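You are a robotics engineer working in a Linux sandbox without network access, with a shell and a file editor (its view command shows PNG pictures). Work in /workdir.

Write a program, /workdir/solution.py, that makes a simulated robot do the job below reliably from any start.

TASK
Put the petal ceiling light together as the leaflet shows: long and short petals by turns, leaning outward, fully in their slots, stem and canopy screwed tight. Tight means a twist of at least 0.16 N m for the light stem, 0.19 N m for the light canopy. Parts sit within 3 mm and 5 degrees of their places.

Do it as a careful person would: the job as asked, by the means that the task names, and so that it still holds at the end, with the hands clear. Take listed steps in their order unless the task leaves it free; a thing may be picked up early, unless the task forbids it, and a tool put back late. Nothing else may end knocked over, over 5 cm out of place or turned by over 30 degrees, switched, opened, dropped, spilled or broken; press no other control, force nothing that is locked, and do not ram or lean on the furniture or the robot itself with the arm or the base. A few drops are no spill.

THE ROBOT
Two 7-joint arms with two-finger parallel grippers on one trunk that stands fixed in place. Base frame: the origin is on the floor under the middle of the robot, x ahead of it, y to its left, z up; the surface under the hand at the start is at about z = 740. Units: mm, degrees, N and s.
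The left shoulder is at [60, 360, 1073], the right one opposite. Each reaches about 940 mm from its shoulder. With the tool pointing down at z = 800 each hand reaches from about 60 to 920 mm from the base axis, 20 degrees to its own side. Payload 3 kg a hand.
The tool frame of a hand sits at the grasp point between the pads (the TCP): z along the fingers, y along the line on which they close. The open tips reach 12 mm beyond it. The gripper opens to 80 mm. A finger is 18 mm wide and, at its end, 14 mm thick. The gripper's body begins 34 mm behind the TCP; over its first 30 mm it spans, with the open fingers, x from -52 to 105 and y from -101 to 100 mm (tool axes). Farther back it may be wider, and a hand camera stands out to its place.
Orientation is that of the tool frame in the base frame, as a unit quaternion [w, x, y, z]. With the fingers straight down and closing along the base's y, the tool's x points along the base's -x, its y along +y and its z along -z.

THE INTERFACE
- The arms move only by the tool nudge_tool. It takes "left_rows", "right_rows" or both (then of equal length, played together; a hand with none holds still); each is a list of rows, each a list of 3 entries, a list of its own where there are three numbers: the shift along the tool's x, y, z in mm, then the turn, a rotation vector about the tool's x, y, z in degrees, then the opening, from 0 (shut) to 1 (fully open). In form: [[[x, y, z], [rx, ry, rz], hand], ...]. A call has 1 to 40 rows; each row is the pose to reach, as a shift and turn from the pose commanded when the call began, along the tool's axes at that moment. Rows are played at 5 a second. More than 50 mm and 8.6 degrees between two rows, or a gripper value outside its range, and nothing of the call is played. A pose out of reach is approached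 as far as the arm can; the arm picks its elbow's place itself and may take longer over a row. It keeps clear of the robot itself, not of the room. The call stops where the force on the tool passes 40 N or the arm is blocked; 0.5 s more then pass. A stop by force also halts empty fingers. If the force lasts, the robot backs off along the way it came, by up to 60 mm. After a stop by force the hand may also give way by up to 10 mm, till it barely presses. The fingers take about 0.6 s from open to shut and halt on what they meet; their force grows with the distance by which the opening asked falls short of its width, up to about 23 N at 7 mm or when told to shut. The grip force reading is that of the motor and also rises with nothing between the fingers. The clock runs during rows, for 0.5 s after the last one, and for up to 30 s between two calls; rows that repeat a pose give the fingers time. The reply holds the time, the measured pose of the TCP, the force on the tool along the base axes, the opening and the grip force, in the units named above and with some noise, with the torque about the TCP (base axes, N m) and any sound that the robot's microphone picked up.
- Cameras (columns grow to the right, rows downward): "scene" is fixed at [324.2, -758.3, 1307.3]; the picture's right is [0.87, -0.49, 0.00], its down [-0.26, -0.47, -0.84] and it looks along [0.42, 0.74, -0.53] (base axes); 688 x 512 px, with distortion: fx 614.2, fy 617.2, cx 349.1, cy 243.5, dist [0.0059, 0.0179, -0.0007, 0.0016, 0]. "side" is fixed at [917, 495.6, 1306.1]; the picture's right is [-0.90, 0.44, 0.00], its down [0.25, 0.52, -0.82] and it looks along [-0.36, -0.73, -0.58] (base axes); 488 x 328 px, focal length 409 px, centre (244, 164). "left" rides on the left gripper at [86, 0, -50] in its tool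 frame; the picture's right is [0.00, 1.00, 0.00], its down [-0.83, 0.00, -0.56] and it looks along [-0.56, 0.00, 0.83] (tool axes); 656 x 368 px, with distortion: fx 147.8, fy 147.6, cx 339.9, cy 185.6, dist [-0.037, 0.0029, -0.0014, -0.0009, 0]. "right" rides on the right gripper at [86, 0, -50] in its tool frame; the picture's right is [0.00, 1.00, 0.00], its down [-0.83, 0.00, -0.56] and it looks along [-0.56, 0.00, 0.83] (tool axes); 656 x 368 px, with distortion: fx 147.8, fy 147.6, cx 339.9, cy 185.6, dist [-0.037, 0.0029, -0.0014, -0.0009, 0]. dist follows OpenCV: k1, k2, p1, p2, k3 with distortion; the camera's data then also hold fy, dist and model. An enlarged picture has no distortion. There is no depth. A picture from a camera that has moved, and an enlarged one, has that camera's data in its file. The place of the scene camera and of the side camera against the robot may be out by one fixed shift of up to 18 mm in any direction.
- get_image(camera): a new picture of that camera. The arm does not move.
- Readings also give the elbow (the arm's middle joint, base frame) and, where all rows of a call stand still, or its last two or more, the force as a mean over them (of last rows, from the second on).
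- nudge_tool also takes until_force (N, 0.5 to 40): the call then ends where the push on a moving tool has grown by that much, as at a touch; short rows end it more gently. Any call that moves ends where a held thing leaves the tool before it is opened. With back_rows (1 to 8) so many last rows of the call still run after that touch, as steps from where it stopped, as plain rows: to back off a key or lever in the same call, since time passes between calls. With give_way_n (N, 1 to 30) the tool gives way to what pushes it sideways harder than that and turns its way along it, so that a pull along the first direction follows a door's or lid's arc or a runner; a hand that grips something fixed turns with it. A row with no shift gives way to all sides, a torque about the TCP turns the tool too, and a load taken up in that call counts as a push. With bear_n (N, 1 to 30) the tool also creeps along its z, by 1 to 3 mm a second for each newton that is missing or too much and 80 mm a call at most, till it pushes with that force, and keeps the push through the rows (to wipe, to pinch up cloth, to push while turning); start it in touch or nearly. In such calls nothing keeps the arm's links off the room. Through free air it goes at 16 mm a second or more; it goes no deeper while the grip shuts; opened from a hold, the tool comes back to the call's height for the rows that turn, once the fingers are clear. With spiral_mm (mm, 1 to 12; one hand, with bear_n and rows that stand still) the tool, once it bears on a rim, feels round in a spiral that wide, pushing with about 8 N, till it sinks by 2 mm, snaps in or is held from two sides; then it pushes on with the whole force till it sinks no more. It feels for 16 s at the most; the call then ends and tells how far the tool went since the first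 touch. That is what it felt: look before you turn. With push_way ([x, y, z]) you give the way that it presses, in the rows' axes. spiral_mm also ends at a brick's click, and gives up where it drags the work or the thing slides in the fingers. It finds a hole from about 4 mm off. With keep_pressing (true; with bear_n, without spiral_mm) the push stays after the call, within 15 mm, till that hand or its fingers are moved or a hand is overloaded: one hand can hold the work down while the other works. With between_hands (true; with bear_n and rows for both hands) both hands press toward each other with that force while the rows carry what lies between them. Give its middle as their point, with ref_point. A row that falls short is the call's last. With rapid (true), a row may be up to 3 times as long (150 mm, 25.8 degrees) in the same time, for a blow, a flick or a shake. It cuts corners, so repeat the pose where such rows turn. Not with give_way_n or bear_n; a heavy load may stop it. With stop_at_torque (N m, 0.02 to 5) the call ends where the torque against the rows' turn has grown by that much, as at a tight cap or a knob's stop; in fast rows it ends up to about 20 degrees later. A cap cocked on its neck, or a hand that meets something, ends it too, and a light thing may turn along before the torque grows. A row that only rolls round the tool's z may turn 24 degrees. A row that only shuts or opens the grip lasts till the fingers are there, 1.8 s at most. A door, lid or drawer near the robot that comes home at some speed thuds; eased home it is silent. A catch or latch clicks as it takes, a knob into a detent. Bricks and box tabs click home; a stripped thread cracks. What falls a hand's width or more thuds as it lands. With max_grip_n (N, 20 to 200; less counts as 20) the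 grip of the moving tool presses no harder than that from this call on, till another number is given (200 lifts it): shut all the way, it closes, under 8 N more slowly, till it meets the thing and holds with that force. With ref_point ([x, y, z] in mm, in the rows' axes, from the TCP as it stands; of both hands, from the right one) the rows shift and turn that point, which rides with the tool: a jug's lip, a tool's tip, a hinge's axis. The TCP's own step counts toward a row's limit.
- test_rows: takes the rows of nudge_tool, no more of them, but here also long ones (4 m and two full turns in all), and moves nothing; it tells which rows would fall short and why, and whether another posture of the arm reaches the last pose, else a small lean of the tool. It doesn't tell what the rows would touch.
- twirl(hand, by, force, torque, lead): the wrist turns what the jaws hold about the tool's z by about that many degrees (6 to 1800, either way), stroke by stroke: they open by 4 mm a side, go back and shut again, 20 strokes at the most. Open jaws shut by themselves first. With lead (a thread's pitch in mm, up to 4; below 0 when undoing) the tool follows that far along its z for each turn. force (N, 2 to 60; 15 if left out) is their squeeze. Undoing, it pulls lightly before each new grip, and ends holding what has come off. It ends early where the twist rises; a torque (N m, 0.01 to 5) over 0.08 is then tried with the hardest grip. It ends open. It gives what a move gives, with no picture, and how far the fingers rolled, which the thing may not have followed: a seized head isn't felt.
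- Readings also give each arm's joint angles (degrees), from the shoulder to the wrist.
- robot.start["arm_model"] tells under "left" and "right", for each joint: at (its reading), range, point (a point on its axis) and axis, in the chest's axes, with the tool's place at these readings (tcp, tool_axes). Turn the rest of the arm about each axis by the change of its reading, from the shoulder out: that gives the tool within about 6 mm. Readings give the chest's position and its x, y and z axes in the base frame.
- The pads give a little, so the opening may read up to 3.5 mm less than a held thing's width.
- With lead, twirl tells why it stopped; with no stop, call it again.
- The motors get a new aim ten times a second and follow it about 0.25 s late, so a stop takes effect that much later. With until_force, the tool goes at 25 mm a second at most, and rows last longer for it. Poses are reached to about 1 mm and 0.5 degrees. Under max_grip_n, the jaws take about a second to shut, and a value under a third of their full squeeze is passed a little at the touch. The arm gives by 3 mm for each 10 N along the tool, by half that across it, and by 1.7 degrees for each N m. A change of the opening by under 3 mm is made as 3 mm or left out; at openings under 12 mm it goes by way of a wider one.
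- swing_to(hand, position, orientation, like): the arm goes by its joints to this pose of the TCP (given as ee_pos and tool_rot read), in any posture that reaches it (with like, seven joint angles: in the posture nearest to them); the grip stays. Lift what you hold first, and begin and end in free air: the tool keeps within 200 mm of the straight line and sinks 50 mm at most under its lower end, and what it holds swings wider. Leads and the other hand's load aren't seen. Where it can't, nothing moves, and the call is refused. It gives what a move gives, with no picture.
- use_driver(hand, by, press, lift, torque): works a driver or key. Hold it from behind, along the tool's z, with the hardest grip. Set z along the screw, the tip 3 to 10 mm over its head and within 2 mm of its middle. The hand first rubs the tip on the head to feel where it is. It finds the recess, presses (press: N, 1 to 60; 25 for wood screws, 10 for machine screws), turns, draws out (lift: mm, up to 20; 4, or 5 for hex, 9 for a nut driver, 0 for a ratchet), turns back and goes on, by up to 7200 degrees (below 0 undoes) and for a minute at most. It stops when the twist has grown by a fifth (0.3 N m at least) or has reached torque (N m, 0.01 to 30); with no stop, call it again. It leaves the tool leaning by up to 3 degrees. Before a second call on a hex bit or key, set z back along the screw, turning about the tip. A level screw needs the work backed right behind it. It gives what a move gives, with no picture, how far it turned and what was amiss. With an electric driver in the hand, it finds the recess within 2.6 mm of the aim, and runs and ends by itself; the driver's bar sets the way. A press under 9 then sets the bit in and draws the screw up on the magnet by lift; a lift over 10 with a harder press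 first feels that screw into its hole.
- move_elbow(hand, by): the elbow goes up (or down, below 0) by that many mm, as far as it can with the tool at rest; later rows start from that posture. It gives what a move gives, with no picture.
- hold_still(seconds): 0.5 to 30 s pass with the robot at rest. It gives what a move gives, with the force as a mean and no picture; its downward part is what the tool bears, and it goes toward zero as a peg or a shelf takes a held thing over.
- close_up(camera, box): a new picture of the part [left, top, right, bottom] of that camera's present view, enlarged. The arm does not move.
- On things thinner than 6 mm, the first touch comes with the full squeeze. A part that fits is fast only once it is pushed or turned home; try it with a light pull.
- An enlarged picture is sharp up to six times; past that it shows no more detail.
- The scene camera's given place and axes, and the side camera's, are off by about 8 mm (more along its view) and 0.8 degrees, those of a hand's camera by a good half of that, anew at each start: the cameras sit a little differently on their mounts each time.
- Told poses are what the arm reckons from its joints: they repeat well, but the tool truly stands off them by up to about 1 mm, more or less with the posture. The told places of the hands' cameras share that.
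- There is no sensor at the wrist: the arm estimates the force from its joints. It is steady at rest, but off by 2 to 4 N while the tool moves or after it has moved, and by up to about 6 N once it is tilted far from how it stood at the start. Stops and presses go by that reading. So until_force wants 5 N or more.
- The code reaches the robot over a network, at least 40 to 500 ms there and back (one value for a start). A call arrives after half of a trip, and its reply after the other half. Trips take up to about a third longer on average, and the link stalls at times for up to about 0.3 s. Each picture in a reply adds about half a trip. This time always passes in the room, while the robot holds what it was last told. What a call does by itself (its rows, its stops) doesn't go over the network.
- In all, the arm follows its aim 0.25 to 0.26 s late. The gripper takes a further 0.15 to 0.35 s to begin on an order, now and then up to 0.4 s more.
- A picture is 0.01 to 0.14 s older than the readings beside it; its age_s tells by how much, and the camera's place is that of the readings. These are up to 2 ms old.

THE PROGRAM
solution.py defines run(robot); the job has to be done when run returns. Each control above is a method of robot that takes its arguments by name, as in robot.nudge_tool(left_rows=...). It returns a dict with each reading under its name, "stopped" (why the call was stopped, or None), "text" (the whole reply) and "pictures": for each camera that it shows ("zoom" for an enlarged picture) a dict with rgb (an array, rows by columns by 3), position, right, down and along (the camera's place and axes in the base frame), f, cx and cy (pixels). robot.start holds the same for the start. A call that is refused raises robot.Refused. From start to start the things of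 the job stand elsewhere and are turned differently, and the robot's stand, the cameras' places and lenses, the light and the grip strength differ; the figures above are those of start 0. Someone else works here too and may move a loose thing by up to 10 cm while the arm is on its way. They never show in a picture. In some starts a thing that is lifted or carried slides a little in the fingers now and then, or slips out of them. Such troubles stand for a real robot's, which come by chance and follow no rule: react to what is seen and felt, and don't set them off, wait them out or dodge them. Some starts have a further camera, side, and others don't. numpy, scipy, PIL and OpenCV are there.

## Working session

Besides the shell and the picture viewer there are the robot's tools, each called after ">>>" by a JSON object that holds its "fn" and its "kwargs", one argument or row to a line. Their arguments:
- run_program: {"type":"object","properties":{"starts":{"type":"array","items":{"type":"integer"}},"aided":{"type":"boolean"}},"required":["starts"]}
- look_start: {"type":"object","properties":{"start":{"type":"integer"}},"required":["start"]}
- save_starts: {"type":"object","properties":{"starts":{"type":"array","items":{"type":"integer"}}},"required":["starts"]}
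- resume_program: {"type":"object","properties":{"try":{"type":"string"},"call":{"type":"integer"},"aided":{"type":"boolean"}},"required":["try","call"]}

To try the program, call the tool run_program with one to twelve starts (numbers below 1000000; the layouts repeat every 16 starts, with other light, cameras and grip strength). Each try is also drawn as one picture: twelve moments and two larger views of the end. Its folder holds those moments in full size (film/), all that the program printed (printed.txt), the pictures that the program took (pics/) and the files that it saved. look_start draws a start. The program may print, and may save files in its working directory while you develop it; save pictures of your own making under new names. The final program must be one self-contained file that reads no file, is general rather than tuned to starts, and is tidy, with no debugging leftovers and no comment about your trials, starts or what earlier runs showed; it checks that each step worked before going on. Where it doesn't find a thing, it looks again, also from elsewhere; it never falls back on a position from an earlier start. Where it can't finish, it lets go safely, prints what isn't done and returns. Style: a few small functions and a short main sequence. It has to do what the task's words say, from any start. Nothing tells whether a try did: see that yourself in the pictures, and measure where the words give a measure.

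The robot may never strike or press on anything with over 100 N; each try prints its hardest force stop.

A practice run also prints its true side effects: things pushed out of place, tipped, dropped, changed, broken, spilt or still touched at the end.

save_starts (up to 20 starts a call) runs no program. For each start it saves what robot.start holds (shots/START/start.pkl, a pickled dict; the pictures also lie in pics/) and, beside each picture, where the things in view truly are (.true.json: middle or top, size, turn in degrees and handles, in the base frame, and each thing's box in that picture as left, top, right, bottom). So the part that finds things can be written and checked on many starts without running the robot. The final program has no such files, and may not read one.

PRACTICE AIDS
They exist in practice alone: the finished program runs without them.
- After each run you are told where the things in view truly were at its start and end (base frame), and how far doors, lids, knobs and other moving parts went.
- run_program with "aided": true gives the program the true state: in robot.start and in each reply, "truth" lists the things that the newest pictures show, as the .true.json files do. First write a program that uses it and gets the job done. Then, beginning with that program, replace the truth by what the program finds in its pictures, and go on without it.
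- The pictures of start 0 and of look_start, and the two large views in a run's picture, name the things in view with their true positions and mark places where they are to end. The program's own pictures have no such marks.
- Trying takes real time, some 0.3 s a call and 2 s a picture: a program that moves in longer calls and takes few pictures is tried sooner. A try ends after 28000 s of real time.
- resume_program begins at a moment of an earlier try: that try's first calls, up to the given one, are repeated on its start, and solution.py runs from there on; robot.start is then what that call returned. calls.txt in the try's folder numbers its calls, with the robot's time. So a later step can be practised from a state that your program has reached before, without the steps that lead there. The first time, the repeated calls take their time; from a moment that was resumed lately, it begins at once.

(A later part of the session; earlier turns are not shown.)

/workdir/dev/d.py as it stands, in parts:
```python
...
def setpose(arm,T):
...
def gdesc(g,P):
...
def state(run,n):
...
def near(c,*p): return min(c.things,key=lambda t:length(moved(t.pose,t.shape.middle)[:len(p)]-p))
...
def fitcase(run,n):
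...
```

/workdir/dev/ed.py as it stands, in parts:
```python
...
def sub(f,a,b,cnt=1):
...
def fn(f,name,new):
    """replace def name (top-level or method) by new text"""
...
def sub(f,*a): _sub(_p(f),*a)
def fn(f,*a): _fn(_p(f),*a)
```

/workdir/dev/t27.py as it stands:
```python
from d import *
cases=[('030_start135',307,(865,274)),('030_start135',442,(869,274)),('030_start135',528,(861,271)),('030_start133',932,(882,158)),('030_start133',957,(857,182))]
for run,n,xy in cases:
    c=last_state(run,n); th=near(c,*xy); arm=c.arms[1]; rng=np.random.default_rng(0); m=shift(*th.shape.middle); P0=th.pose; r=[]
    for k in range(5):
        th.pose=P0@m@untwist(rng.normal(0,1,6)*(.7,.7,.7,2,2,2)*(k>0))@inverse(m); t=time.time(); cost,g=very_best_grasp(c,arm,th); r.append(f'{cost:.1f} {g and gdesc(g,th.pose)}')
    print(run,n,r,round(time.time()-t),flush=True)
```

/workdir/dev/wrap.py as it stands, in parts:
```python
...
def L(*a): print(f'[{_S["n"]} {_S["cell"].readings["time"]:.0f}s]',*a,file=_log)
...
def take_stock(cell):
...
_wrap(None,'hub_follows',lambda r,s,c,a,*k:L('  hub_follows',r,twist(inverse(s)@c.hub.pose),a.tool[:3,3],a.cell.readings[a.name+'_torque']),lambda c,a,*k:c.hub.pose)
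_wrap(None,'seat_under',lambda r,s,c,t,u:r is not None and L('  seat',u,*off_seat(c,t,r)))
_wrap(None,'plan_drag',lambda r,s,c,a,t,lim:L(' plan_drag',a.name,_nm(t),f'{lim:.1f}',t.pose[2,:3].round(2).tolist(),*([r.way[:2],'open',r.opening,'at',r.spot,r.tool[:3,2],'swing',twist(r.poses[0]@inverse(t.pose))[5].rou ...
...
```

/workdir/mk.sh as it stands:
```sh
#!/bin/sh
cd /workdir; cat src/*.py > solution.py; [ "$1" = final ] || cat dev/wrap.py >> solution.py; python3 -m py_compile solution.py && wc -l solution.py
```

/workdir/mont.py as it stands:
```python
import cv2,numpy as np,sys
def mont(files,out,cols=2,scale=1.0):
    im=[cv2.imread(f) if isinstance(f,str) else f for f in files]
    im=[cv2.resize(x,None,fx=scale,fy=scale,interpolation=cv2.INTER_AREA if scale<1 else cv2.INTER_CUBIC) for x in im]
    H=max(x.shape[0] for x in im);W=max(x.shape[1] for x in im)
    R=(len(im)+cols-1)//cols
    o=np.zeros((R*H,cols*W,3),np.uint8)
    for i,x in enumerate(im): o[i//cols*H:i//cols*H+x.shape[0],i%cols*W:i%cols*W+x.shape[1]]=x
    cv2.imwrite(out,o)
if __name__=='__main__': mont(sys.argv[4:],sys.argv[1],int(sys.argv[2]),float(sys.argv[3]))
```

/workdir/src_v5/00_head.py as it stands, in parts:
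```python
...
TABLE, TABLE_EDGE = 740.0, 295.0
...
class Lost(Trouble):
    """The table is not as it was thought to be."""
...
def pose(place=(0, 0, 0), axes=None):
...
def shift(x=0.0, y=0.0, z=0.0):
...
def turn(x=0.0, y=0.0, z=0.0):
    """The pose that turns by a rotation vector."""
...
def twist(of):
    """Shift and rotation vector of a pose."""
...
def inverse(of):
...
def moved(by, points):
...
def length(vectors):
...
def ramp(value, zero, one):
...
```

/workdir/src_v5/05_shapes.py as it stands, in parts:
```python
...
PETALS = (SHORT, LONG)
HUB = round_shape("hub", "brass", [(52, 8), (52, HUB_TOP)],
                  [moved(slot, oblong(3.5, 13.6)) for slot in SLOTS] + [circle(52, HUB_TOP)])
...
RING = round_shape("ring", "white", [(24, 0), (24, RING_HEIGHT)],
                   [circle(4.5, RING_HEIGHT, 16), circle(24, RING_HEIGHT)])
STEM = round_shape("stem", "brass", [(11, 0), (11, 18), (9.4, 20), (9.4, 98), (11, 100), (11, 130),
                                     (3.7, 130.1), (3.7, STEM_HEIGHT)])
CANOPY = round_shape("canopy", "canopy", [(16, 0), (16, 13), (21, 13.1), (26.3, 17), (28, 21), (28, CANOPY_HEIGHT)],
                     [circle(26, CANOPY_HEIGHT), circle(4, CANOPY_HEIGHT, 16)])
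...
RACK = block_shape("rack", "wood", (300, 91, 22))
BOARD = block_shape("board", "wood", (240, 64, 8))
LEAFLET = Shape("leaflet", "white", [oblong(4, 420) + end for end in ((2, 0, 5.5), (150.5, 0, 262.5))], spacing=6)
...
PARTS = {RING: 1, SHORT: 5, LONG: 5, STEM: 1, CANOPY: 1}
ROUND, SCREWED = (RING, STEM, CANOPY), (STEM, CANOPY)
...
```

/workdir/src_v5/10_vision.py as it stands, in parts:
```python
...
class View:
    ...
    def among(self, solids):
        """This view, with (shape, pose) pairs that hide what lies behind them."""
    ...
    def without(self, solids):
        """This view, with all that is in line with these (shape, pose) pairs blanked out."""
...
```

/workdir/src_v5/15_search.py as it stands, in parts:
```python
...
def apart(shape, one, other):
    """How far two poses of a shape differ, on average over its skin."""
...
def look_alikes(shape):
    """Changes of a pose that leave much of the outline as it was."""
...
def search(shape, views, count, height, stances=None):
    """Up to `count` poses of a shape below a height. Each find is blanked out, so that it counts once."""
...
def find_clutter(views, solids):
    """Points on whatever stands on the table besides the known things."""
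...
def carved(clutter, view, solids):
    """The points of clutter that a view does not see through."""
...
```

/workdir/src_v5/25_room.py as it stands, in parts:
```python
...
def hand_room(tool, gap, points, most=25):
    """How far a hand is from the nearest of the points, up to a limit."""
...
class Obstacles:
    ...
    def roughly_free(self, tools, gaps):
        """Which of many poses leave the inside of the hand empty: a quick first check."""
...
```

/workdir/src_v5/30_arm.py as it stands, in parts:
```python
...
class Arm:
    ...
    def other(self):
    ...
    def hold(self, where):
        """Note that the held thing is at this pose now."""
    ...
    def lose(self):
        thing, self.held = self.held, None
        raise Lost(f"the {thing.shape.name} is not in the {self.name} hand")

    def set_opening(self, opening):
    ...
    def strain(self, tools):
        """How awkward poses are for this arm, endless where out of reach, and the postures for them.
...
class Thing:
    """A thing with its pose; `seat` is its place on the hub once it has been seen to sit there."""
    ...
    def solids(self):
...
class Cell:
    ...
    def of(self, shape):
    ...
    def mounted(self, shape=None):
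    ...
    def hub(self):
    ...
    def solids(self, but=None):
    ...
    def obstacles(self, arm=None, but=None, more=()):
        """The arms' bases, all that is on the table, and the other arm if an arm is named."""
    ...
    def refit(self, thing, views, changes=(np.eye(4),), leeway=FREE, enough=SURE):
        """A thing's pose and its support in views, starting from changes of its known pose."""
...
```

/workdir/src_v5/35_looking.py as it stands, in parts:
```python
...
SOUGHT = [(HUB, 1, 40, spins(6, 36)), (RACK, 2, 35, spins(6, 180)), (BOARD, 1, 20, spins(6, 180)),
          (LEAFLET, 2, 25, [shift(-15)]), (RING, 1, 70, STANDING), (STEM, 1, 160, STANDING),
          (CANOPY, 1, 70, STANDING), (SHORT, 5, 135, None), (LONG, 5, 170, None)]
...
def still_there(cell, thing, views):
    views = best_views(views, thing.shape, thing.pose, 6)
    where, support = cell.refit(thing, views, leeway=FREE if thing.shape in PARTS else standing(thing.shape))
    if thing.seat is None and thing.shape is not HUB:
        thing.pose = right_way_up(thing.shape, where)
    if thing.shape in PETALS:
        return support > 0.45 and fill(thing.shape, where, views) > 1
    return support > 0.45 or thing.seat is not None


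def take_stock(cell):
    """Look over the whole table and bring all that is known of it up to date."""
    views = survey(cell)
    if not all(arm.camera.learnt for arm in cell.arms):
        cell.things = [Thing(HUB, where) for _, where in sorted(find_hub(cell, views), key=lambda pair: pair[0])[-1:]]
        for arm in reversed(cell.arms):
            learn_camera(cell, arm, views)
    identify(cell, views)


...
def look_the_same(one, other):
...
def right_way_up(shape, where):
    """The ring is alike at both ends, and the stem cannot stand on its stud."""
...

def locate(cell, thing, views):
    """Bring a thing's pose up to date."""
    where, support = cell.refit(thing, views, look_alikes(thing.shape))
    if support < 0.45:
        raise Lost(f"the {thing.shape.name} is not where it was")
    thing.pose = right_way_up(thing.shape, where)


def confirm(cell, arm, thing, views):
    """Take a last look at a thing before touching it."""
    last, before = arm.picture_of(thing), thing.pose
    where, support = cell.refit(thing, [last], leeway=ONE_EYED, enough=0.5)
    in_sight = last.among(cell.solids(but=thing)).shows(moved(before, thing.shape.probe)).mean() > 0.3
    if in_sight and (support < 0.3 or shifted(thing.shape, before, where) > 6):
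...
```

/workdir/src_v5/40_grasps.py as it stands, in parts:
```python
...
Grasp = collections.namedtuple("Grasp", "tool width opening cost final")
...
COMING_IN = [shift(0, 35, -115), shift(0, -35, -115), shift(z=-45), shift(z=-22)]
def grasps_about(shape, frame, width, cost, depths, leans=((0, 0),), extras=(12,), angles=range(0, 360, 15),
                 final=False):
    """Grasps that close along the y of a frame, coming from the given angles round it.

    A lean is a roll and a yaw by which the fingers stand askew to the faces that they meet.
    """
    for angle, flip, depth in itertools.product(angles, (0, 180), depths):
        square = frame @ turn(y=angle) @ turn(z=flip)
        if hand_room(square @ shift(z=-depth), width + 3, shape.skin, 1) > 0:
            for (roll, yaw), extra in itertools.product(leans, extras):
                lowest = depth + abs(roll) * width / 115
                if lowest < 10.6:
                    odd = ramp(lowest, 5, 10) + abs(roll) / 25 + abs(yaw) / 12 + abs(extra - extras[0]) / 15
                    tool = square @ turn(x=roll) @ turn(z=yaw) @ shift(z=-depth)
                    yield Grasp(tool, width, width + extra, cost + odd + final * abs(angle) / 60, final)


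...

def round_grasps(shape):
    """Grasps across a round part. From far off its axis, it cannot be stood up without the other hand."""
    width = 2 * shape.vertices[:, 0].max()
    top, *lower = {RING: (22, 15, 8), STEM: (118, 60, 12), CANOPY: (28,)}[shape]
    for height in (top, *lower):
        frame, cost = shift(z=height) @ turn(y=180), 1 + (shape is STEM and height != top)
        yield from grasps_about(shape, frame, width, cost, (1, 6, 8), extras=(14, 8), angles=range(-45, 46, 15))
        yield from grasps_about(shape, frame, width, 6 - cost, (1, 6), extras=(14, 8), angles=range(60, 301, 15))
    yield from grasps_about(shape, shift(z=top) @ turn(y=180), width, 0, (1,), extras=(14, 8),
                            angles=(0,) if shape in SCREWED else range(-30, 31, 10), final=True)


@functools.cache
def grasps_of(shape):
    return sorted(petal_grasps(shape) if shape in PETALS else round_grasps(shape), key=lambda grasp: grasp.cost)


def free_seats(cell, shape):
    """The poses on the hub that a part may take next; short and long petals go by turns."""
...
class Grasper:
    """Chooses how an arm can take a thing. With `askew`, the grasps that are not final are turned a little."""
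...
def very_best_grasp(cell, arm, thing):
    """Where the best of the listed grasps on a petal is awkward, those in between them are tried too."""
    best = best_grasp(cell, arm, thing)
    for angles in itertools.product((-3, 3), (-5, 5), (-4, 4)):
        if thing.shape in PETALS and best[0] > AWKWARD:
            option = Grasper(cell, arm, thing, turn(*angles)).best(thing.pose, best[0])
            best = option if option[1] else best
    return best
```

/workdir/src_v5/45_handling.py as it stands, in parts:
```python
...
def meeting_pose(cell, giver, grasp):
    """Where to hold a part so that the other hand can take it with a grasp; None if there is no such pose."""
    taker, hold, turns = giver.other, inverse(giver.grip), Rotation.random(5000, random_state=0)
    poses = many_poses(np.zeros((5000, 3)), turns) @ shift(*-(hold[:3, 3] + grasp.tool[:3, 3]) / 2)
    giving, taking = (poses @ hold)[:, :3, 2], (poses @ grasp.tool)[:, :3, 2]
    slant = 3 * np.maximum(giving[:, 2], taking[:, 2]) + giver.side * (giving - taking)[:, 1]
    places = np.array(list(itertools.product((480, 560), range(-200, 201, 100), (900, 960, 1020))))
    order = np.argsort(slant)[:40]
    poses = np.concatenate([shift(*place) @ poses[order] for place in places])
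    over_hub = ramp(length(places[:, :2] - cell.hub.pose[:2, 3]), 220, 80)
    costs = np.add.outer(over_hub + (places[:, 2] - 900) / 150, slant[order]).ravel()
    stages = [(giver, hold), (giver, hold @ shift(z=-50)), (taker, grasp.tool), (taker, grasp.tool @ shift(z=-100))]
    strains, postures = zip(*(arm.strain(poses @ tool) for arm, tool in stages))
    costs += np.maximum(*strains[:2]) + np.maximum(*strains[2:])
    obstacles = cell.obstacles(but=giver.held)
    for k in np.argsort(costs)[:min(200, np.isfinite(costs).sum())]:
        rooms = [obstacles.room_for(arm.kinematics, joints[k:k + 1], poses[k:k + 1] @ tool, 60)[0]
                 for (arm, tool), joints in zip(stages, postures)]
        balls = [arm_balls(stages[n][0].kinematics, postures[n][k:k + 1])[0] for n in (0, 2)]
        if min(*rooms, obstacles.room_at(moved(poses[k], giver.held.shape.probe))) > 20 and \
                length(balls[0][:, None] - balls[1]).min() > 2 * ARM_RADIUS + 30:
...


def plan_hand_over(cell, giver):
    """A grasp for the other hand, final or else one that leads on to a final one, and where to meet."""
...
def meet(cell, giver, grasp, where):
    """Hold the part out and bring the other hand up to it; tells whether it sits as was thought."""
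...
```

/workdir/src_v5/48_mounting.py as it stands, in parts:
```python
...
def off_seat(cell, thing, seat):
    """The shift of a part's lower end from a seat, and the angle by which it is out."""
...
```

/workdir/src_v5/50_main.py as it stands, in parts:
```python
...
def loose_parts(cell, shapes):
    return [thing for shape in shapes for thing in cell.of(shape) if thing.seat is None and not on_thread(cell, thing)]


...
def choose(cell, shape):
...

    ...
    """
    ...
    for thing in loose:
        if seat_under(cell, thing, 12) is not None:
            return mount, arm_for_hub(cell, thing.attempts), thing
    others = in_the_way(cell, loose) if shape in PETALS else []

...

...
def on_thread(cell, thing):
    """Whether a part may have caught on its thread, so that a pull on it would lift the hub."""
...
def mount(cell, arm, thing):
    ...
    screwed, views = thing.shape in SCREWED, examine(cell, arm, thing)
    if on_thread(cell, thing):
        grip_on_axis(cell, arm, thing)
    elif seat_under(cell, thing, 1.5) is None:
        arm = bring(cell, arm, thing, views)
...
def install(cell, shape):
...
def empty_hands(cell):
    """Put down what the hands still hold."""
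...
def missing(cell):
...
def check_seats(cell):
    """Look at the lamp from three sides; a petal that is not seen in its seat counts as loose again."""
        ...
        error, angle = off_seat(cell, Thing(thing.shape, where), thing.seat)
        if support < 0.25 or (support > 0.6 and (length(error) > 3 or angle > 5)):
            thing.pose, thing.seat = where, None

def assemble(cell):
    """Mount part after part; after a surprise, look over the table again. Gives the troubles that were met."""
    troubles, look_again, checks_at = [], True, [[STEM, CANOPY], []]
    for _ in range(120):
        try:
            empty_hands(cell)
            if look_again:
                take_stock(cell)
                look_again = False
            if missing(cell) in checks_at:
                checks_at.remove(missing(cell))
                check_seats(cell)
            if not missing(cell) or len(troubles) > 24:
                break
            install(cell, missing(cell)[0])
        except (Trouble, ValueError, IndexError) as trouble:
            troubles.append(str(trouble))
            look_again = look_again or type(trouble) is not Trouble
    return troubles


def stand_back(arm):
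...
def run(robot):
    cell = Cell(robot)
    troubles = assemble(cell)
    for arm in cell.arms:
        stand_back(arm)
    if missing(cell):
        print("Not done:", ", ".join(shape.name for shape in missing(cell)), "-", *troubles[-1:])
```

```bash
cd /workdir/dev && cat > p.py <<'EOF'
from ed import *
fn('35_looking','identify','''
def search_among(solids, shape, views, count, height, stances=None):
    """Search the views for a shape, leaving out the known things that look like it."""
    alike = [solid for solid in solids if look_the_same(solid[0], shape)]
    found = search(shape, [view.among(solids).without(alike) for view in views], count, height, stances)
    return [right_way_up(shape, where) for where in found]


def identify(cell, views):
    """Forget what is no longer where it was, and search for what is missing."""
    cell.things = [thing for thing in cell.things if still_there(cell, thing, views)]
    if not cell.of(HUB):
        cell.things = [thing for thing in cell.things if thing.seat is None]
    for shape, count, height, stances in SOUGHT:
        for seat in free_seats(cell, shape)[:2 * count] if shape in PARTS and cell.of(HUB) else []:
            thing = Thing(shape, cell.hub.pose @ seat)
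            known = any(apart(shape, thing.pose, other.pose) < 8 for other in cell.of(shape))
            if len(cell.of(shape)) < count and not known and still_there(cell, thing, views):
                cell.things += [thing] * at_seat(cell, thing)
        for ways in [stances] + [None] * (shape in ROUND):
            if len(cell.of(shape)) < count:
                found = search_among(cell.solids(), shape, views, count - len(cell.of(shape)), height, ways)
                cell.things += [Thing(shape, where) for where in found]
    cell.clutter = find_clutter(views, cell.solids())
''')
fn('35_looking','locate','''
def locate(cell, thing, views):
    """Bring a thing's pose up to date. If it fits badly, the views are searched for how else it may lie."""
    where, support = cell.refit(thing, views, look_alikes(thing.shape))
    for found in search_among(cell.solids(but=thing), thing.shape, views, 1, 170) if support < 0.7 else []:
        found, found_support = cell.refit(thing, views, [inverse(thing.pose) @ found])
        if found_support > max(0.65, support + 0.1):
            where, support = found, found_support
    if support < 0.45:
        cell.things.remove(thing)
        raise Lost(f"the {thing.shape.name} is not where it was")
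    thing.pose = right_way_up(thing.shape, where)
''')
sub('35_looking','''    if thing.shape in PETALS:
        return support > 0.45 and fill''','''    if thing.shape in PETALS and (thing.seat is None or not cell.mounted(STEM)):
        return support > 0.45 and fill''')
sub('50_main',"if thing.seat is None and not on_thread(cell, thing)]","if thing.seat is None and not at_seat(cell, thing)]")
sub('50_main',"        if seat_under(cell, thing, 12) is not None:\n","        if at_seat(cell, thing):\n")
fn('50_main','seat_under','''
def seat_under(cell, thing, depth=3, height=1.5, aside=2.5, degrees=5):
    """The free seat that a part is in, within limits; None if there is none."""
    for seat in free_seats(cell, thing.shape):
        error, angle = off_seat(cell, thing, seat)
        if length(error[:2]) < aside and -depth < error[2] < height and angle < degrees:
            return seat
    return None


def at_seat(cell, thing):
    """Whether a part seems to be in a seat, if not all the way. A pull on a screwed one might lift the hub."""
    return seat_under(cell, thing, 14, 14, 6, 12) is not None
''')
fn('50_main','on_thread','')
sub('50_main',"    if on_thread(cell, thing):\n","    if screwed and at_seat(cell, thing):\n")
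sub('50_main',"seat_under(cell, thing, 1.5)","seat_under(cell, thing)",0)
sub('50_main',"(support > 0.6 and (length(error) > 3 or angle > 5))","(support > 0.6 and (length(error[:2]) > 6 or error[2] > 3 or angle > 8))")
fn('50_main','assemble','''
def assemble(cell):
    """Mount part after part; after a surprise, look over the table again. Gives the troubles that were met."""
    troubles, look_again, checked = [], True, False
    for _ in range(120):
        try:
            empty_hands(cell)
            if look_again:
                take_stock(cell)
                look_again = False
            if missing(cell) == [STEM, CANOPY] and not checked:
                checked = True
                check_seats(cell)
            if not missing(cell) or len(troubles) > 24:
                break
            install(cell, missing(cell)[0])
        except (Trouble, ValueError, IndexError) as trouble:
            troubles.append(str(trouble))
            look_again = look_again or type(trouble) is not Trouble
    return troubles
''')
sub('50_main','''    troubles = assemble(cell)
    for arm''','''    troubles = assemble(cell)
    if not missing(cell):
        with contextlib.suppress(Trouble):
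            check_seats(cell)
    for arm''')
sub('40_grasps','''                    tool = square @ turn(x=roll) @ turn(z=yaw) @ shift(z=-depth)
''','''                    odd += 6 * ramp(odd, 1.8, 3)
                    tool = square @ turn(x=roll) @ turn(z=yaw) @ shift(z=-depth)
''')
sub('40_grasps',"Grasper(cell, arm, thing, turn(*angles))","Grasper(cell, arm, thing, turn(*angles) @ shift(z=1.2))")
sub('30_arm','''        thing, self.held = self.held, None
''','''        thing, self.held = self.held, None
        thing.pose = shift(z=min(0, TABLE + 30 - moved(thing.pose, thing.shape.vertices)[:, 2].min())) @ thing.pose
''')
sub('dev/wrap.py',"lambda r,s,c,t,u:r is not None and L('  seat',u,*off_seat(c,t,r))","lambda r,s,c,t,*u:r is not None and not u and L('  seat',*off_seat(c,t,r))")
EOF
python3 p.py; cat > t33.py <<'EOF'
from d import *
shape,guess,V,S=fitcase('034_start145',1021)
c=state('034_start145',1015); th=c.of(CANOPY)[0]
locate(c,th,V); print(moved(th.pose,th.shape.middle),th.pose[:3,2])
for t in c.things:
    if t.shape in(RACK,BOARD,HUB): print(t.shape.name,twist(t.pose))
for a in c.arms:
    cost,g=very_best_grasp(c,a,th); print(a.name,cost,g and gdesc(g,th.pose))
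EOF
python3 t33.py; cd ..; python3 mont.py v/m.png 2 1 v/f1021.png v/f947.png
```

```text
[757.45 106.99 767.81] [ 0.96 -0.29  0.  ]
hub [595.94 -23.7  740.05   0.     0.     8.64]
rack [ 734.19 -283.91  740.18   -0.     -0.   -179.89]
rack [ 680.23  164.97  740.22   -0.      0.   -171.24]
board [838.49 -78.82 740.41   0.     0.    90.43]
right inf None
left inf None
```

View /workdir/v/m.png

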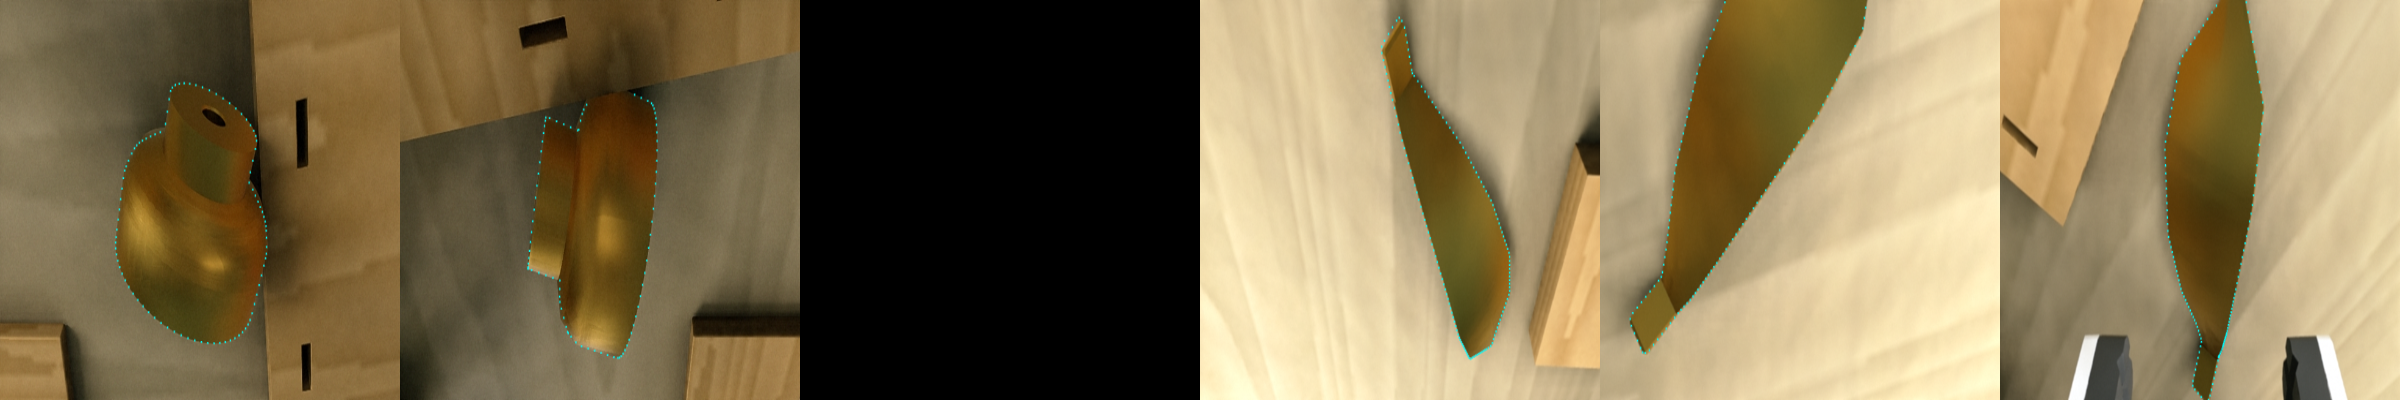

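```bash
cd /workdir/dev && cat > t33.py <<'EOF'
from d import *
shape,guess,V,S=fitcase('034_start145',1021)
c=state('034_start145',1015); th=c.of(CANOPY)[0]
locate(c,th,V); print(moved(th.pose,th.shape.middle),th.pose[:3,2])
for v in V: c.clutter=carved(c.clutter,v,c.solids())
d=cKDTree(moved(th.pose,th.shape.skin)).query(c.clutter)[0]; print(np.histogram(d,[0,5,10,15,20,30,50,100,200]))
for t in c.of(LEAFLET): print(twist(t.pose))
def go():
  for a in c.arms:
    cost,g=very_best_grasp(c,a,th); print(a.name,cost,g and gdesc(g,th.pose))
go(); c.clutter=c.clutter[d>15]; go(); c.clutter=c.clutter[:0]; go()
c.things=[t for t in c.things if t.shape is not RACK]; go()
EOF
python3 t33.py
```

```text
[757.45 106.99 767.81] [ 0.96 -0.29  0.  ]
(array([   0,    0,    0,    0,    0,    0,    0, 2104]), array([  0,   5,  10,  15,  20,  30,  50, 100, 200]))
[892.43 -78.7  740.     0.     0.     0.26]
[893.71 449.94 740.     0.    -0.    -0.03]
right inf None
left inf None
right inf None
left inf None
right inf None
left inf None
right inf None
left 9.647068265425203 w56/70@26 tilt19 c5.2
```

```bash
cd /workdir/dev && cat > t33.py <<'EOF'
from d import *
shape,guess,V,S=fitcase('034_start145',1021)
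c=state('034_start145',1015); th=c.of(CANOPY)[0]
locate(c,th,V); print(moved(th.pose,th.shape.middle),th.pose[:3,2])
a=c.arms[1]; G=Grasper(c,a,th); T=th.pose@G.tools; ok=(T[:,2,2]<-.8).nonzero()[0]; print(len(G.grasps),len(ok))
print(collections.Counter((round(g.cost,1),g.opening,round(g.tool[2,3])) for g in np.array(G.grasps,object)[ok].tolist() for g in [Grasp(*g)]))
ok2=ok[G.obstacles.roughly_free(T[ok],G.openings[ok])]; print(len(ok2))
pts=G.obstacles.near(th.pose[:3,3],380); own=moved(th.pose,th.shape.skin)
R=[(round(hand_room(T[k],G.openings[k],pts),1),round(hand_room(T[k],G.openings[k],own),1),G.strain(T[k:k+1])[0].round(1),T[k,:3,2].round(2),T[k,:3,3].round(),G.openings[k]) for k in ok2]
for r in sorted(R,key=lambda r:-r[0])[:14]: print(r)
EOF
python3 t33.py
```

```text
[757.45 106.99 767.81] [ 0.96 -0.29  0.  ]
7776 496
Counter({(np.float64(5.0), np.float64(70.0), 28): 118, (np.float64(5.4), np.float64(64.0), 28): 118, (np.float64(5.2), np.float64(70.0), 30): 28, (np.float64(5.2), np.float64(70.0), 28): 28, (np.float64(5.2), np.float64(70.0), 26): 28, (np.float64(5.6), np.float64(64.0), 30): 28, (np.float64(5.6), np.float64(64.0), 28): 28, (np.float64(5.6), np.float64(64.0), 26): 28, (np.float64(5.2), np.float64(70.0), 31): 20, (np.float64(5.2), np.float64(70.0), 25): 20, (np.float64(5.6), np.float64(64.0), 31): 20, (np.float64(5.6), np.float64(64.0), 25): 20, (np.float64(5.0), np.float64(70.0), 27): 6, (np.float64(5.4), np.float64(64.0), 27): 6})
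60
(np.float64(7.6), np.float64(7.0), np.float64(inf), array([-0.15,  0.37, -0.91]), array([768., 102., 773.]), np.float64(70.0))
(np.float64(7.6), np.float64(7.0), np.float64(inf), array([-0.15,  0.37, -0.91]), array([768., 102., 773.]), np.float64(70.0))
(np.float64(7.6), np.float64(4.0), np.float64(inf), array([-0.15,  0.37, -0.91]), array([768., 102., 773.]), np.float64(64.0))
(np.float64(7.6), np.float64(4.0), np.float64(inf), array([-0.15,  0.37, -0.91]), array([768., 102., 773.]), np.float64(64.0))
(np.float64(7.6), np.float64(7.0), np.float64(inf), array([-0.15,  0.37, -0.91]), array([768., 102., 773.]), np.float64(70.0))
(np.float64(7.6), np.float64(7.0), np.float64(inf), array([-0.15,  0.37, -0.91]), array([768., 102., 773.]), np.float64(70.0))
(np.float64(7.6), np.float64(4.0), np.float64(inf), array([-0.15,  0.37, -0.91]), array([768., 102., 773.]), np.float64(64.0))
(np.float64(7.6), np.float64(4.0), np.float64(inf), array([-0.15,  0.37, -0.91]), array([768., 102., 773.]), np.float64(64.0))
(np.float64(5.4), np.float64(7.0), np.float64(inf), array([-0.39,  0.41, -0.82]), array([769., 102., 773.]), np.float64(70.0))
(np.float64(5.4), np.float64(7.0), np.float64(inf), array([-0.39,  0.41, -0.82]), array([769., 102., 773.]), np.float64(70.0))
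(np.float64(5.4), np.float64(4.0), np.float64(inf), array([-0.39,  0.41, -0.82]), array([769., 102., 773.]), np.float64(64.0))
(np.float64(5.4), np.float64(4.0), np.float64(inf), array([-0.39,  0.41, -0.82]), array([769., 102., 773.]), np.float64(64.0))
(np.float64(5.4), np.float64(7.0), np.float64(inf), array([-0.39,  0.41, -0.82]), array([769., 102., 773.]), np.float64(70.0))
(np.float64(5.4), np.float64(7.0), np.float64(inf), array([-0.39,  0.41, -0.82]), array([769., 102., 773.]), np.float64(70.0))
```

```bash
cd /workdir/dev && cat >> t33.py <<'EOF'
print()
seen=set()
for k in ok2:
    key=tuple(T[k,:3,2].round(2))+tuple(T[k,:3,0].round(1))
    if key in seen: continue
    seen.add(key); s,j=a.strain(T[k:k+1]); print(T[k,:3,2],T[k,:3,0].round(1),s,a.strain(T[k:k+1]@shift(z=-60))[0],j[0].round())
EOF
python3 t33.py | tail -22; cat ../src/20_kinematics.py
```

```text
(np.float64(7.6), np.float64(4.0), np.float64(inf), array([-0.15,  0.37, -0.91]), array([768., 102., 773.]), np.float64(64.0))
(np.float64(7.6), np.float64(7.0), np.float64(inf), array([-0.15,  0.37, -0.91]), array([768., 102., 773.]), np.float64(70.0))
(np.float64(7.6), np.float64(7.0), np.float64(inf), array([-0.15,  0.37, -0.91]), array([768., 102., 773.]), np.float64(70.0))
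(np.float64(7.6), np.float64(4.0), np.float64(inf), array([-0.15,  0.37, -0.91]), array([768., 102., 773.]), np.float64(64.0))
(np.float64(7.6), np.float64(4.0), np.float64(inf), array([-0.15,  0.37, -0.91]), array([768., 102., 773.]), np.float64(64.0))
(np.float64(5.4), np.float64(7.0), np.float64(inf), array([-0.39,  0.41, -0.82]), array([769., 102., 773.]), np.float64(70.0))
(np.float64(5.4), np.float64(7.0), np.float64(inf), array([-0.39,  0.41, -0.82]), array([769., 102., 773.]), np.float64(70.0))
(np.float64(5.4), np.float64(4.0), np.float64(inf), array([-0.39,  0.41, -0.82]), array([769., 102., 773.]), np.float64(64.0))
(np.float64(5.4), np.float64(4.0), np.float64(inf), array([-0.39,  0.41, -0.82]), array([769., 102., 773.]), np.float64(64.0))
(np.float64(5.4), np.float64(7.0), np.float64(inf), array([-0.39,  0.41, -0.82]), array([769., 102., 773.]), np.float64(70.0))
(np.float64(5.4), np.float64(7.0), np.float64(inf), array([-0.39,  0.41, -0.82]), array([769., 102., 773.]), np.float64(70.0))

[-0.44  0.27 -0.86] [ 0.9 -0.2 -0.5] [inf] [inf] [ 15.  89. -49.  34. -26. 171.  81.]
[-0.44  0.27 -0.86] [-0.9  0.2  0.5] [inf] [inf] [ 15.  89. -49.  34. -26. 171. -99.]
[-0.2   0.22 -0.95] [ 0.9 -0.2 -0.3] [inf] [inf] [  22.   85.   -2.   34.   -6.   90. -172.]
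[-0.2   0.22 -0.95] [-0.9  0.2  0.3] [inf] [inf] [22. 85. -2. 34. -6. 90.  8.]
[ 0.05  0.15 -0.99] [ 1.  -0.3  0. ] [0.48] [0.36] [  22.   61.   -0.   68.  -11.   52. -169.]
[ 0.05  0.15 -0.99] [-1.   0.3 -0. ] [0.48] [0.36] [ 22.  61.  -0.  68. -11.  52.  11.]
[-0.39  0.41 -0.82] [ 0.9 -0.1 -0.5] [inf] [inf] [  2.  89. -74.  34. -35. 171.  32.]
[-0.39  0.41 -0.82] [-0.9  0.1  0.5] [inf] [inf] [   2.   89.  -74.   34.  -35.  171. -148.]
[-0.15  0.37 -0.91] [ 0.9 -0.2 -0.2] [inf] [inf] [  26.   89.   -7.   34.   -9.   95. -168.]
[-0.15  0.37 -0.91] [-0.9  0.2  0.2] [inf] [inf] [26. 89. -7. 34. -9. 95. 12.]
# ---------------------------------------------------------------- what the arms can reach

class Kinematics:
    """Forward and inverse kinematics of one arm, for many poses at once."""

    REST = np.array([10.0, 15.0, 5.0, 110.0, 0.0, 55.0])
    MARGIN = np.array([[10, 10, 10, 28, 10, 8, 6], [10, 10, 10, 8, 10, 8, 6]])

    def __init__(self, model, chest):
        self.at = np.array(model["at"])
        self.points = moved(chest, model["point"])
        self.axes = unit(model["axis"]) @ chest[:3, :3].T
        self.lines = np.dstack([np.c_[self.points, np.ones(7)], np.c_[self.axes, np.zeros(7)]])
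        self.screws = np.array([[np.r_[np.c_[np.cross(np.eye(3), axis), np.cross(point, axis)], np.zeros((1, 4))]]
                                for point, axis in zip(self.points, self.axes)])
        self.tool = chest @ pose(model["tcp"], Rotation.from_matrix(np.transpose(model["tool_axes"])).as_matrix())
        self.low, self.high = np.transpose(model["range"]) + self.MARGIN * [[1], [-1]]

    def forward(self, joints):
        """The tool's poses, and the points and axes of the joints."""
        angles = np.radians(joints - self.at).T[..., None, None]
        steps = np.eye(4) + np.sin(angles) * self.screws + (1 - np.cos(angles)) * (self.screws @ self.screws)
        totals = np.stack(list(itertools.accumulate(steps, np.matmul)), 1)
        lines = totals[..., :3, :] @ self.lines
        return totals[:, -1] @ self.tool, lines[..., 0], lines[..., 1]

    def solve(self, goals):
        """Joint angles near the rest posture for tool poses, and which poses are within reach."""
        goals = np.reshape(goals, (-1, 4, 4))
        joints = np.tile(np.r_[self.REST, 0], (len(goals), 1))
        for pull in np.r_[np.full(14, 0.3), np.zeros(5)]:
            tools, points, axes = self.forward(joints)
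            error = np.c_[goals[:, :3, 3] - tools[:, :3, 3], 200 * (goals[:, :3, 2] - tools[:, :3, 2])]
            rates = np.radians(np.dstack([np.cross(axes, tools[:, None, :3, 3] - points),
                                          200 * np.cross(axes, tools[:, None, :3, 2])]))[:, :6]
            gram = rates @ np.swapaxes(rates, 1, 2) + 0.03 * np.eye(6)
            wanted = rates @ error[..., None] + 0.03 * pull * (self.REST - joints[:, :6])[..., None]
            step = np.linalg.solve(gram, wanted)[..., 0]
            step *= 25 / np.maximum(25, abs(step).max(1, keepdims=True))
            joints[:, :6] = np.clip(joints[:, :6] + step, self.low[:6], self.high[:6])
        across = np.einsum("nij,ni->nj", tools[:, :3, :2], goals[:, :3, 0])
        roll = np.degrees(np.arctan2(across[:, 1], across[:, 0])) * np.sign(self.axes[6] @ self.tool[:3, 2])
        joints[:, 6] = (roll - self.low[6]) % 360 + self.low[6]
        return joints, (length(error) < 2) & (joints[:, 6] < self.high[6])
```

```bash
cd /workdir/dev && cat > p.py <<'EOF'
from ed import *
fn('40_grasps','round_grasps','''
def round_grasps(shape):
    """Grasps across a round part, and by its faces for when it has rolled against something.

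    From far off its axis, it cannot be stood up without the other hand.
    """
    width, tall = 2 * shape.vertices[:, 0].max(), shape.vertices[:, 2].max()
    top, *lower = {RING: (22, 15, 8), STEM: (118, 60, 12), CANOPY: (28,)}[shape]
    for height in (top, *lower):
        frame, cost = shift(z=height) @ turn(y=180), 1 + (shape is STEM and height != top)
        yield from grasps_about(shape, frame, width, cost, (1, 6, 8), extras=(14, 8), angles=range(-45, 46, 15))
        yield from grasps_about(shape, frame, width, 6 - cost, (1, 6), extras=(14, 8), angles=range(60, 301, 15))
    for lean in (0, 20, -20) if shape is not STEM else ():
        faces = shift(z=tall / 2) @ turn(x=90) @ shift(z=-width / 4)
        yield from grasps_about(shape, faces, tall, 9, (2,), extras=(14, 8), angles=(lean,))
    yield from grasps_about(shape, shift(z=top) @ turn(y=180), width, 0, (1,), extras=(14, 8),
                            angles=(0,) if shape in SCREWED else range(-30, 31, 10), final=True)
''')
sub('40_grasps','''    for lean in (0, 20, -20) if shape is not STEM else ():
''','''    if shape is not STEM:
''')
sub('40_grasps','angles=(lean,))','angles=(0,))')
sub('45_handling','''    stages = [(giver, hold), (giver, hold @ shift(z=-50)), (taker, grasp.tool), (taker, grasp.tool @ shift(z=-100))]
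''','''    stages = [(giver, hold), (giver, hold @ shift(z=-50)), (taker, grasp.tool)]
    stages += [(taker, grasp.tool @ step) for step in COMING_IN[:2]]
''')
sub('45_handling',"np.maximum(*strains[:2]) + np.maximum(*strains[2:])","np.max(strains[:2], 0) + np.max(strains[2:], 0)")
EOF
python3 p.py; cat > t33.py <<'EOF'
from d import *
shape,guess,V,S=fitcase('034_start145',1021)
c=state('034_start145',1015); th=c.of(CANOPY)[0]
locate(c,th,V); print(moved(th.pose,th.shape.middle),th.pose[:3,2])
for a in c.arms:
    cost,g=very_best_grasp(c,a,th); print(a.name,cost,g and gdesc(g,th.pose))
a.held=th; setpose(a,th.pose@g.tool); a.hold(th.pose); c.readings['left_finger_gap']=35.
try: g2,w=plan_hand_over(c,a); print(gdesc(g2,w))
except Trouble as e: print(e)
EOF
python3 t33.py; python3 t27.py
```

```text
[757.45 106.99 767.81] [ 0.96 -0.29  0.  ]
right inf None
left 13.227973060885398 w36/50@18 tilt1 c9.0
the canopy cannot be passed to the other hand
030_start135 307 ['9.8 w36/48@27 tilt12 c3.0', '14.3 w39/51@38 tilt17 c7.1', 'inf None', '10.6 w36/48@27 tilt10 c3.0', '9.6 w36/48@27 tilt13 c3.0'] 5
030_start135 442 ['inf None', 'inf None', 'inf None', 'inf None', 'inf None'] 4
030_start135 528 ['inf None', 'inf None', 'inf None', 'inf None', 'inf None'] 5
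030_start133 932 ['inf None', 'inf None', 'inf None', 'inf None', 'inf None'] 5
030_start133 957 ['8.6 w37/49@34 tilt9 c1.8', '8.1 w37/49@34 tilt11 c1.8', '11.5 w39/51@48 tilt5 c1.8', '10.8 w39/51@47 tilt8 c3.8', '8.2 w37/49@34 tilt10 c1.8'] 5
```

```bash
cd /workdir/dev && cat >> t31.py <<'EOF'
print([r['desc'].strip() for r in R if r['res']=='ok' and (r['kind']=='edge' and r['c']>=.85 or r['c']>=2)])
EOF
python3 t31.py | tail -1
```

```text
['w36/48@28 tilt1 c0.9 5.4', 'w13/21@-15 tilt8 c2.0 7.7', 'w39/51@46 tilt0 c0.9 5.4', 'w36/48@28 tilt10 c1.9 8.9', 'w32/44@17 tilt15 c1.8 9.2', 'w36/48@28 tilt1 c0.9 5.4', 'w39/46@41 tilt10 c1.9 7.3', 'w47/59@58 tilt14 c1.1 7.2', 'w39/51@48 tilt15 c1.9 8.2', 'w25/37@11 tilt12 c1.8 7.4', 'w39/51@41 tilt10 c1.6 5.8', 'w13/21@-15 tilt10 c2.6 8.4', 'w37/49@34 tilt10 c1.8 7.6', 'w39/51@46 tilt0 c0.9 5.2', 'w39/51@53 tilt0 c1.1 7.6', 'w13/21@-18 tilt15 c2.2 11.1', 'w13/21@-15 tilt9 c2.0 7.8', 'w13/25@-15 tilt8 c2.2 8.3', 'w39/51@47 tilt10 c1.4 8.5', 'w43/55@42 tilt18 c0.9 5.5', 'w39/51@46 tilt0 c0.9 5.4', 'w3/20@-13 tilt7 c2.2 7.8', 'w45/57@49 tilt20 c1.2 7.6', 'w39/51@41 tilt0 c1.5 7.8', 'w13/25@-15 tilt8 c3.2 7.9', 'w3/20@-13 tilt2 c2.2 7.7', 'w13/25@-18 tilt11 c2.4 9.4', 'w47/59@89 tilt2 c1.1 6.8']
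```

```bash
cd /workdir/dev && cat > p.py <<'EOF'
from ed import *
sub('40_grasps','''                    odd += 6 * ramp(odd, 1.8, 3)
''','''                    odd += 6 * max(ramp(odd, 2, 3), ramp(lowest + width / 20, 10.8, 11.5))
''')
sub('40_grasps','''    A lean is a roll and a yaw by which the fingers stand askew to the faces that they meet.
''','''    A lean is a roll and a yaw by which the fingers stand askew to the faces that they meet.
    Grasps that are very askew, or barely reach past the edges, often miss; they are a last resort.
''')
EOF
python3 p.py; python3 t27.py; cat t28.py; cd ..; ./mk.sh; echo /workdir/runs/034_start145/st/1015.pkl > dev/resume.txt; grep -n "^101[3-7] " runs/034_start145/calls.txt | cut -c1-100
```

```text
030_start135 307 ['9.8 w36/48@27 tilt12 c3.0', '13.9 w39/51@38 tilt17 c6.7', 'inf None', '10.6 w36/48@27 tilt10 c3.0', '9.6 w36/48@27 tilt13 c3.0'] 5
030_start135 442 ['inf None', 'inf None', 'inf None', 'inf None', 'inf None'] 4
030_start135 528 ['inf None', 'inf None', 'inf None', 'inf None', 'inf None'] 4
030_start133 932 ['inf None', 'inf None', 'inf None', 'inf None', 'inf None'] 4
030_start133 957 ['8.6 w37/49@34 tilt9 c1.8', '8.1 w37/49@34 tilt11 c1.8', '11.5 w39/51@48 tilt5 c1.8', '9.9 w39/51@47 tilt8 c2.9', '8.2 w37/49@34 tilt10 c1.8'] 4
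from d import *
run,n,xy=sys.argv[1],int(sys.argv[2]),(int(sys.argv[3]),int(sys.argv[4]))
cell=last_state(run,n); thing=near(cell,*xy); arm=cell.arms[1]
graspers, skin = [Grasper(cell, each, thing) for each in cell.arms], moved(thing.pose, thing.shape.skin)
print(len(graspers[1].grasps), graspers[1].best(thing.pose)[0])
obstacles=graspers[0].obstacles
spots, ways, slips, normals = map(np.array, zip(*finger_spots(thing)))
moves, pushes = trailing(obstacles, thing, spots, ways, slips > 0)
hooked = np.einsum("nsij,nj,ni->ns", moves[:, 1:, :3, :3], normals, ways) > 0.45
possible = np.logical_and.accumulate((hooked | (slips[:, None] > 0)) & (pushes < 6), 1)
poses_at = functools.cache(lambda spot: finger_poses(arm, obstacles, spot))
for n in range(len(spots)):
    if ways[n][0]>-.3 or not possible[n,0] or not len(poses_at(tuple(spots[n]))[0]): continue
    own=skin[:0] if slips[n] else skin; r=[]
    for k in (0,2,4,6,9):
        if not possible[n,k]: r.append('x'); break
        p=finger_path(arm, obstacles, poses_at(tuple(spots[n])), SPANS[k]*ways[n], own)
        if not p: r.append('nopath'); break
        r.append(f'{SPANS[k]}:c{p[2]:.1f}/o{p[1]:.0f}/p{pushes[n,k]:.0f}/a{graspers[1].best(moves[n,k+1]@thing.pose,HOPELESS)[0]:.1f}')
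    if len(r)>1: print(spots[n].round(),ways[n][:2],round(slips[n],1),len(poses_at(tuple(spots[n]))[0]),*r)
2386 solution.py
1013:1013 2217.3 s close_up
1014:1014 2220.0 s nudge_tool
1015:1015 2220.3 s close_up
1016:1016 2244.7 s nudge_tool
1017:1017 2245.0 s close_up
```

>>> {"fn": "resume_program", "kwargs": {
  "try": "034_start145",
  "call": 1015,
  "aided": true
}}

```text
start 145: the program ran to its end; ended at 2744 s after 145 calls; force stops 0; side effects: none; picture: runs/035_start145/film.png
truly, at the start (base frame, mm): ceiling light hub middle [597.0, -24.0, 772.0], turned -98.0 degrees; long brass petal middle [519.0, -331.0, 746.0], turned 97.0 degrees; long brass petal middle [674.0, -198.0, 767.0], turned -171.0 degrees; long brass petal middle [735.0, -292.0, 813.0], turned -90.0 degrees; long brass petal middle [797.0, -292.0, 813.0], turned -90.0 degrees; long brass petal middle [782.0, -442.0, 746.0], turned 56.0 degrees; short copper petal middle [803.0, 180.0, 797.0], turned 98.0 degrees; short copper petal middle [742.0, 171.0, 797.0], turned 98.0 degrees; short copper petal middle [681.0, 162.0, 797.0], turned 98.0 degrees; short copper petal middle [740.0, 42.0, 748.0], turned 120.0 degrees; short copper petal middle [552.0, 163.0, 773.0], turned -54.0 degrees; opal light ring middle [733.0, -103.0, 755.0], turned -4.0 degrees; light stem middle [840.0, -80.0, 817.0], turned 90.0 degrees; light canopy middle [840.0, -160.0, 766.0], turned 90.0 degrees; miniature lamp middle [685.0, 275.0, 757.0], turned -94.0 degrees; copper petal block middle [680.0, 164.0, 751.0], turned 98.0 degrees
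truly, at the end (base frame, mm): ceiling light hub middle [599.0, -24.0, 772.0], turned -105.0 degrees; long brass petal middle [675.0, -19.0, 818.0], turned 3.0 degrees; long brass petal middle [536.0, 17.0, 818.0], turned 147.0 degrees; long brass petal middle [540.0, -72.0, 818.0], turned -141.0 degrees; long brass petal middle [619.0, 50.0, 818.0], turned 75.0 degrees; long brass petal middle [627.0, -95.0, 818.0], turned -69.0 degrees; short copper petal middle [655.0, -60.0, 801.0], turned -33.0 degrees; short copper petal middle [583.0, -88.0, 801.0], turned -105.0 degrees; short copper petal middle [534.0, -28.0, 801.0], turned -177.0 degrees; short copper petal middle [650.0, 18.0, 801.0], turned 39.0 degrees; short copper petal middle [575.0, 37.0, 801.0], turned 111.0 degrees; opal light ring middle [599.0, -24.0, 781.0], turned 154.0 degrees; light stem middle [599.0, -24.0, 865.0], turned -38.0 degrees; light canopy middle [599.0, -24.0, 944.0], turned 82.0 degrees
calls 1160 elb3 t2744 cpu38 mem202 [1, 5, 5, 1, 1] ['1033:canopy cannot be passed to other hand']
```

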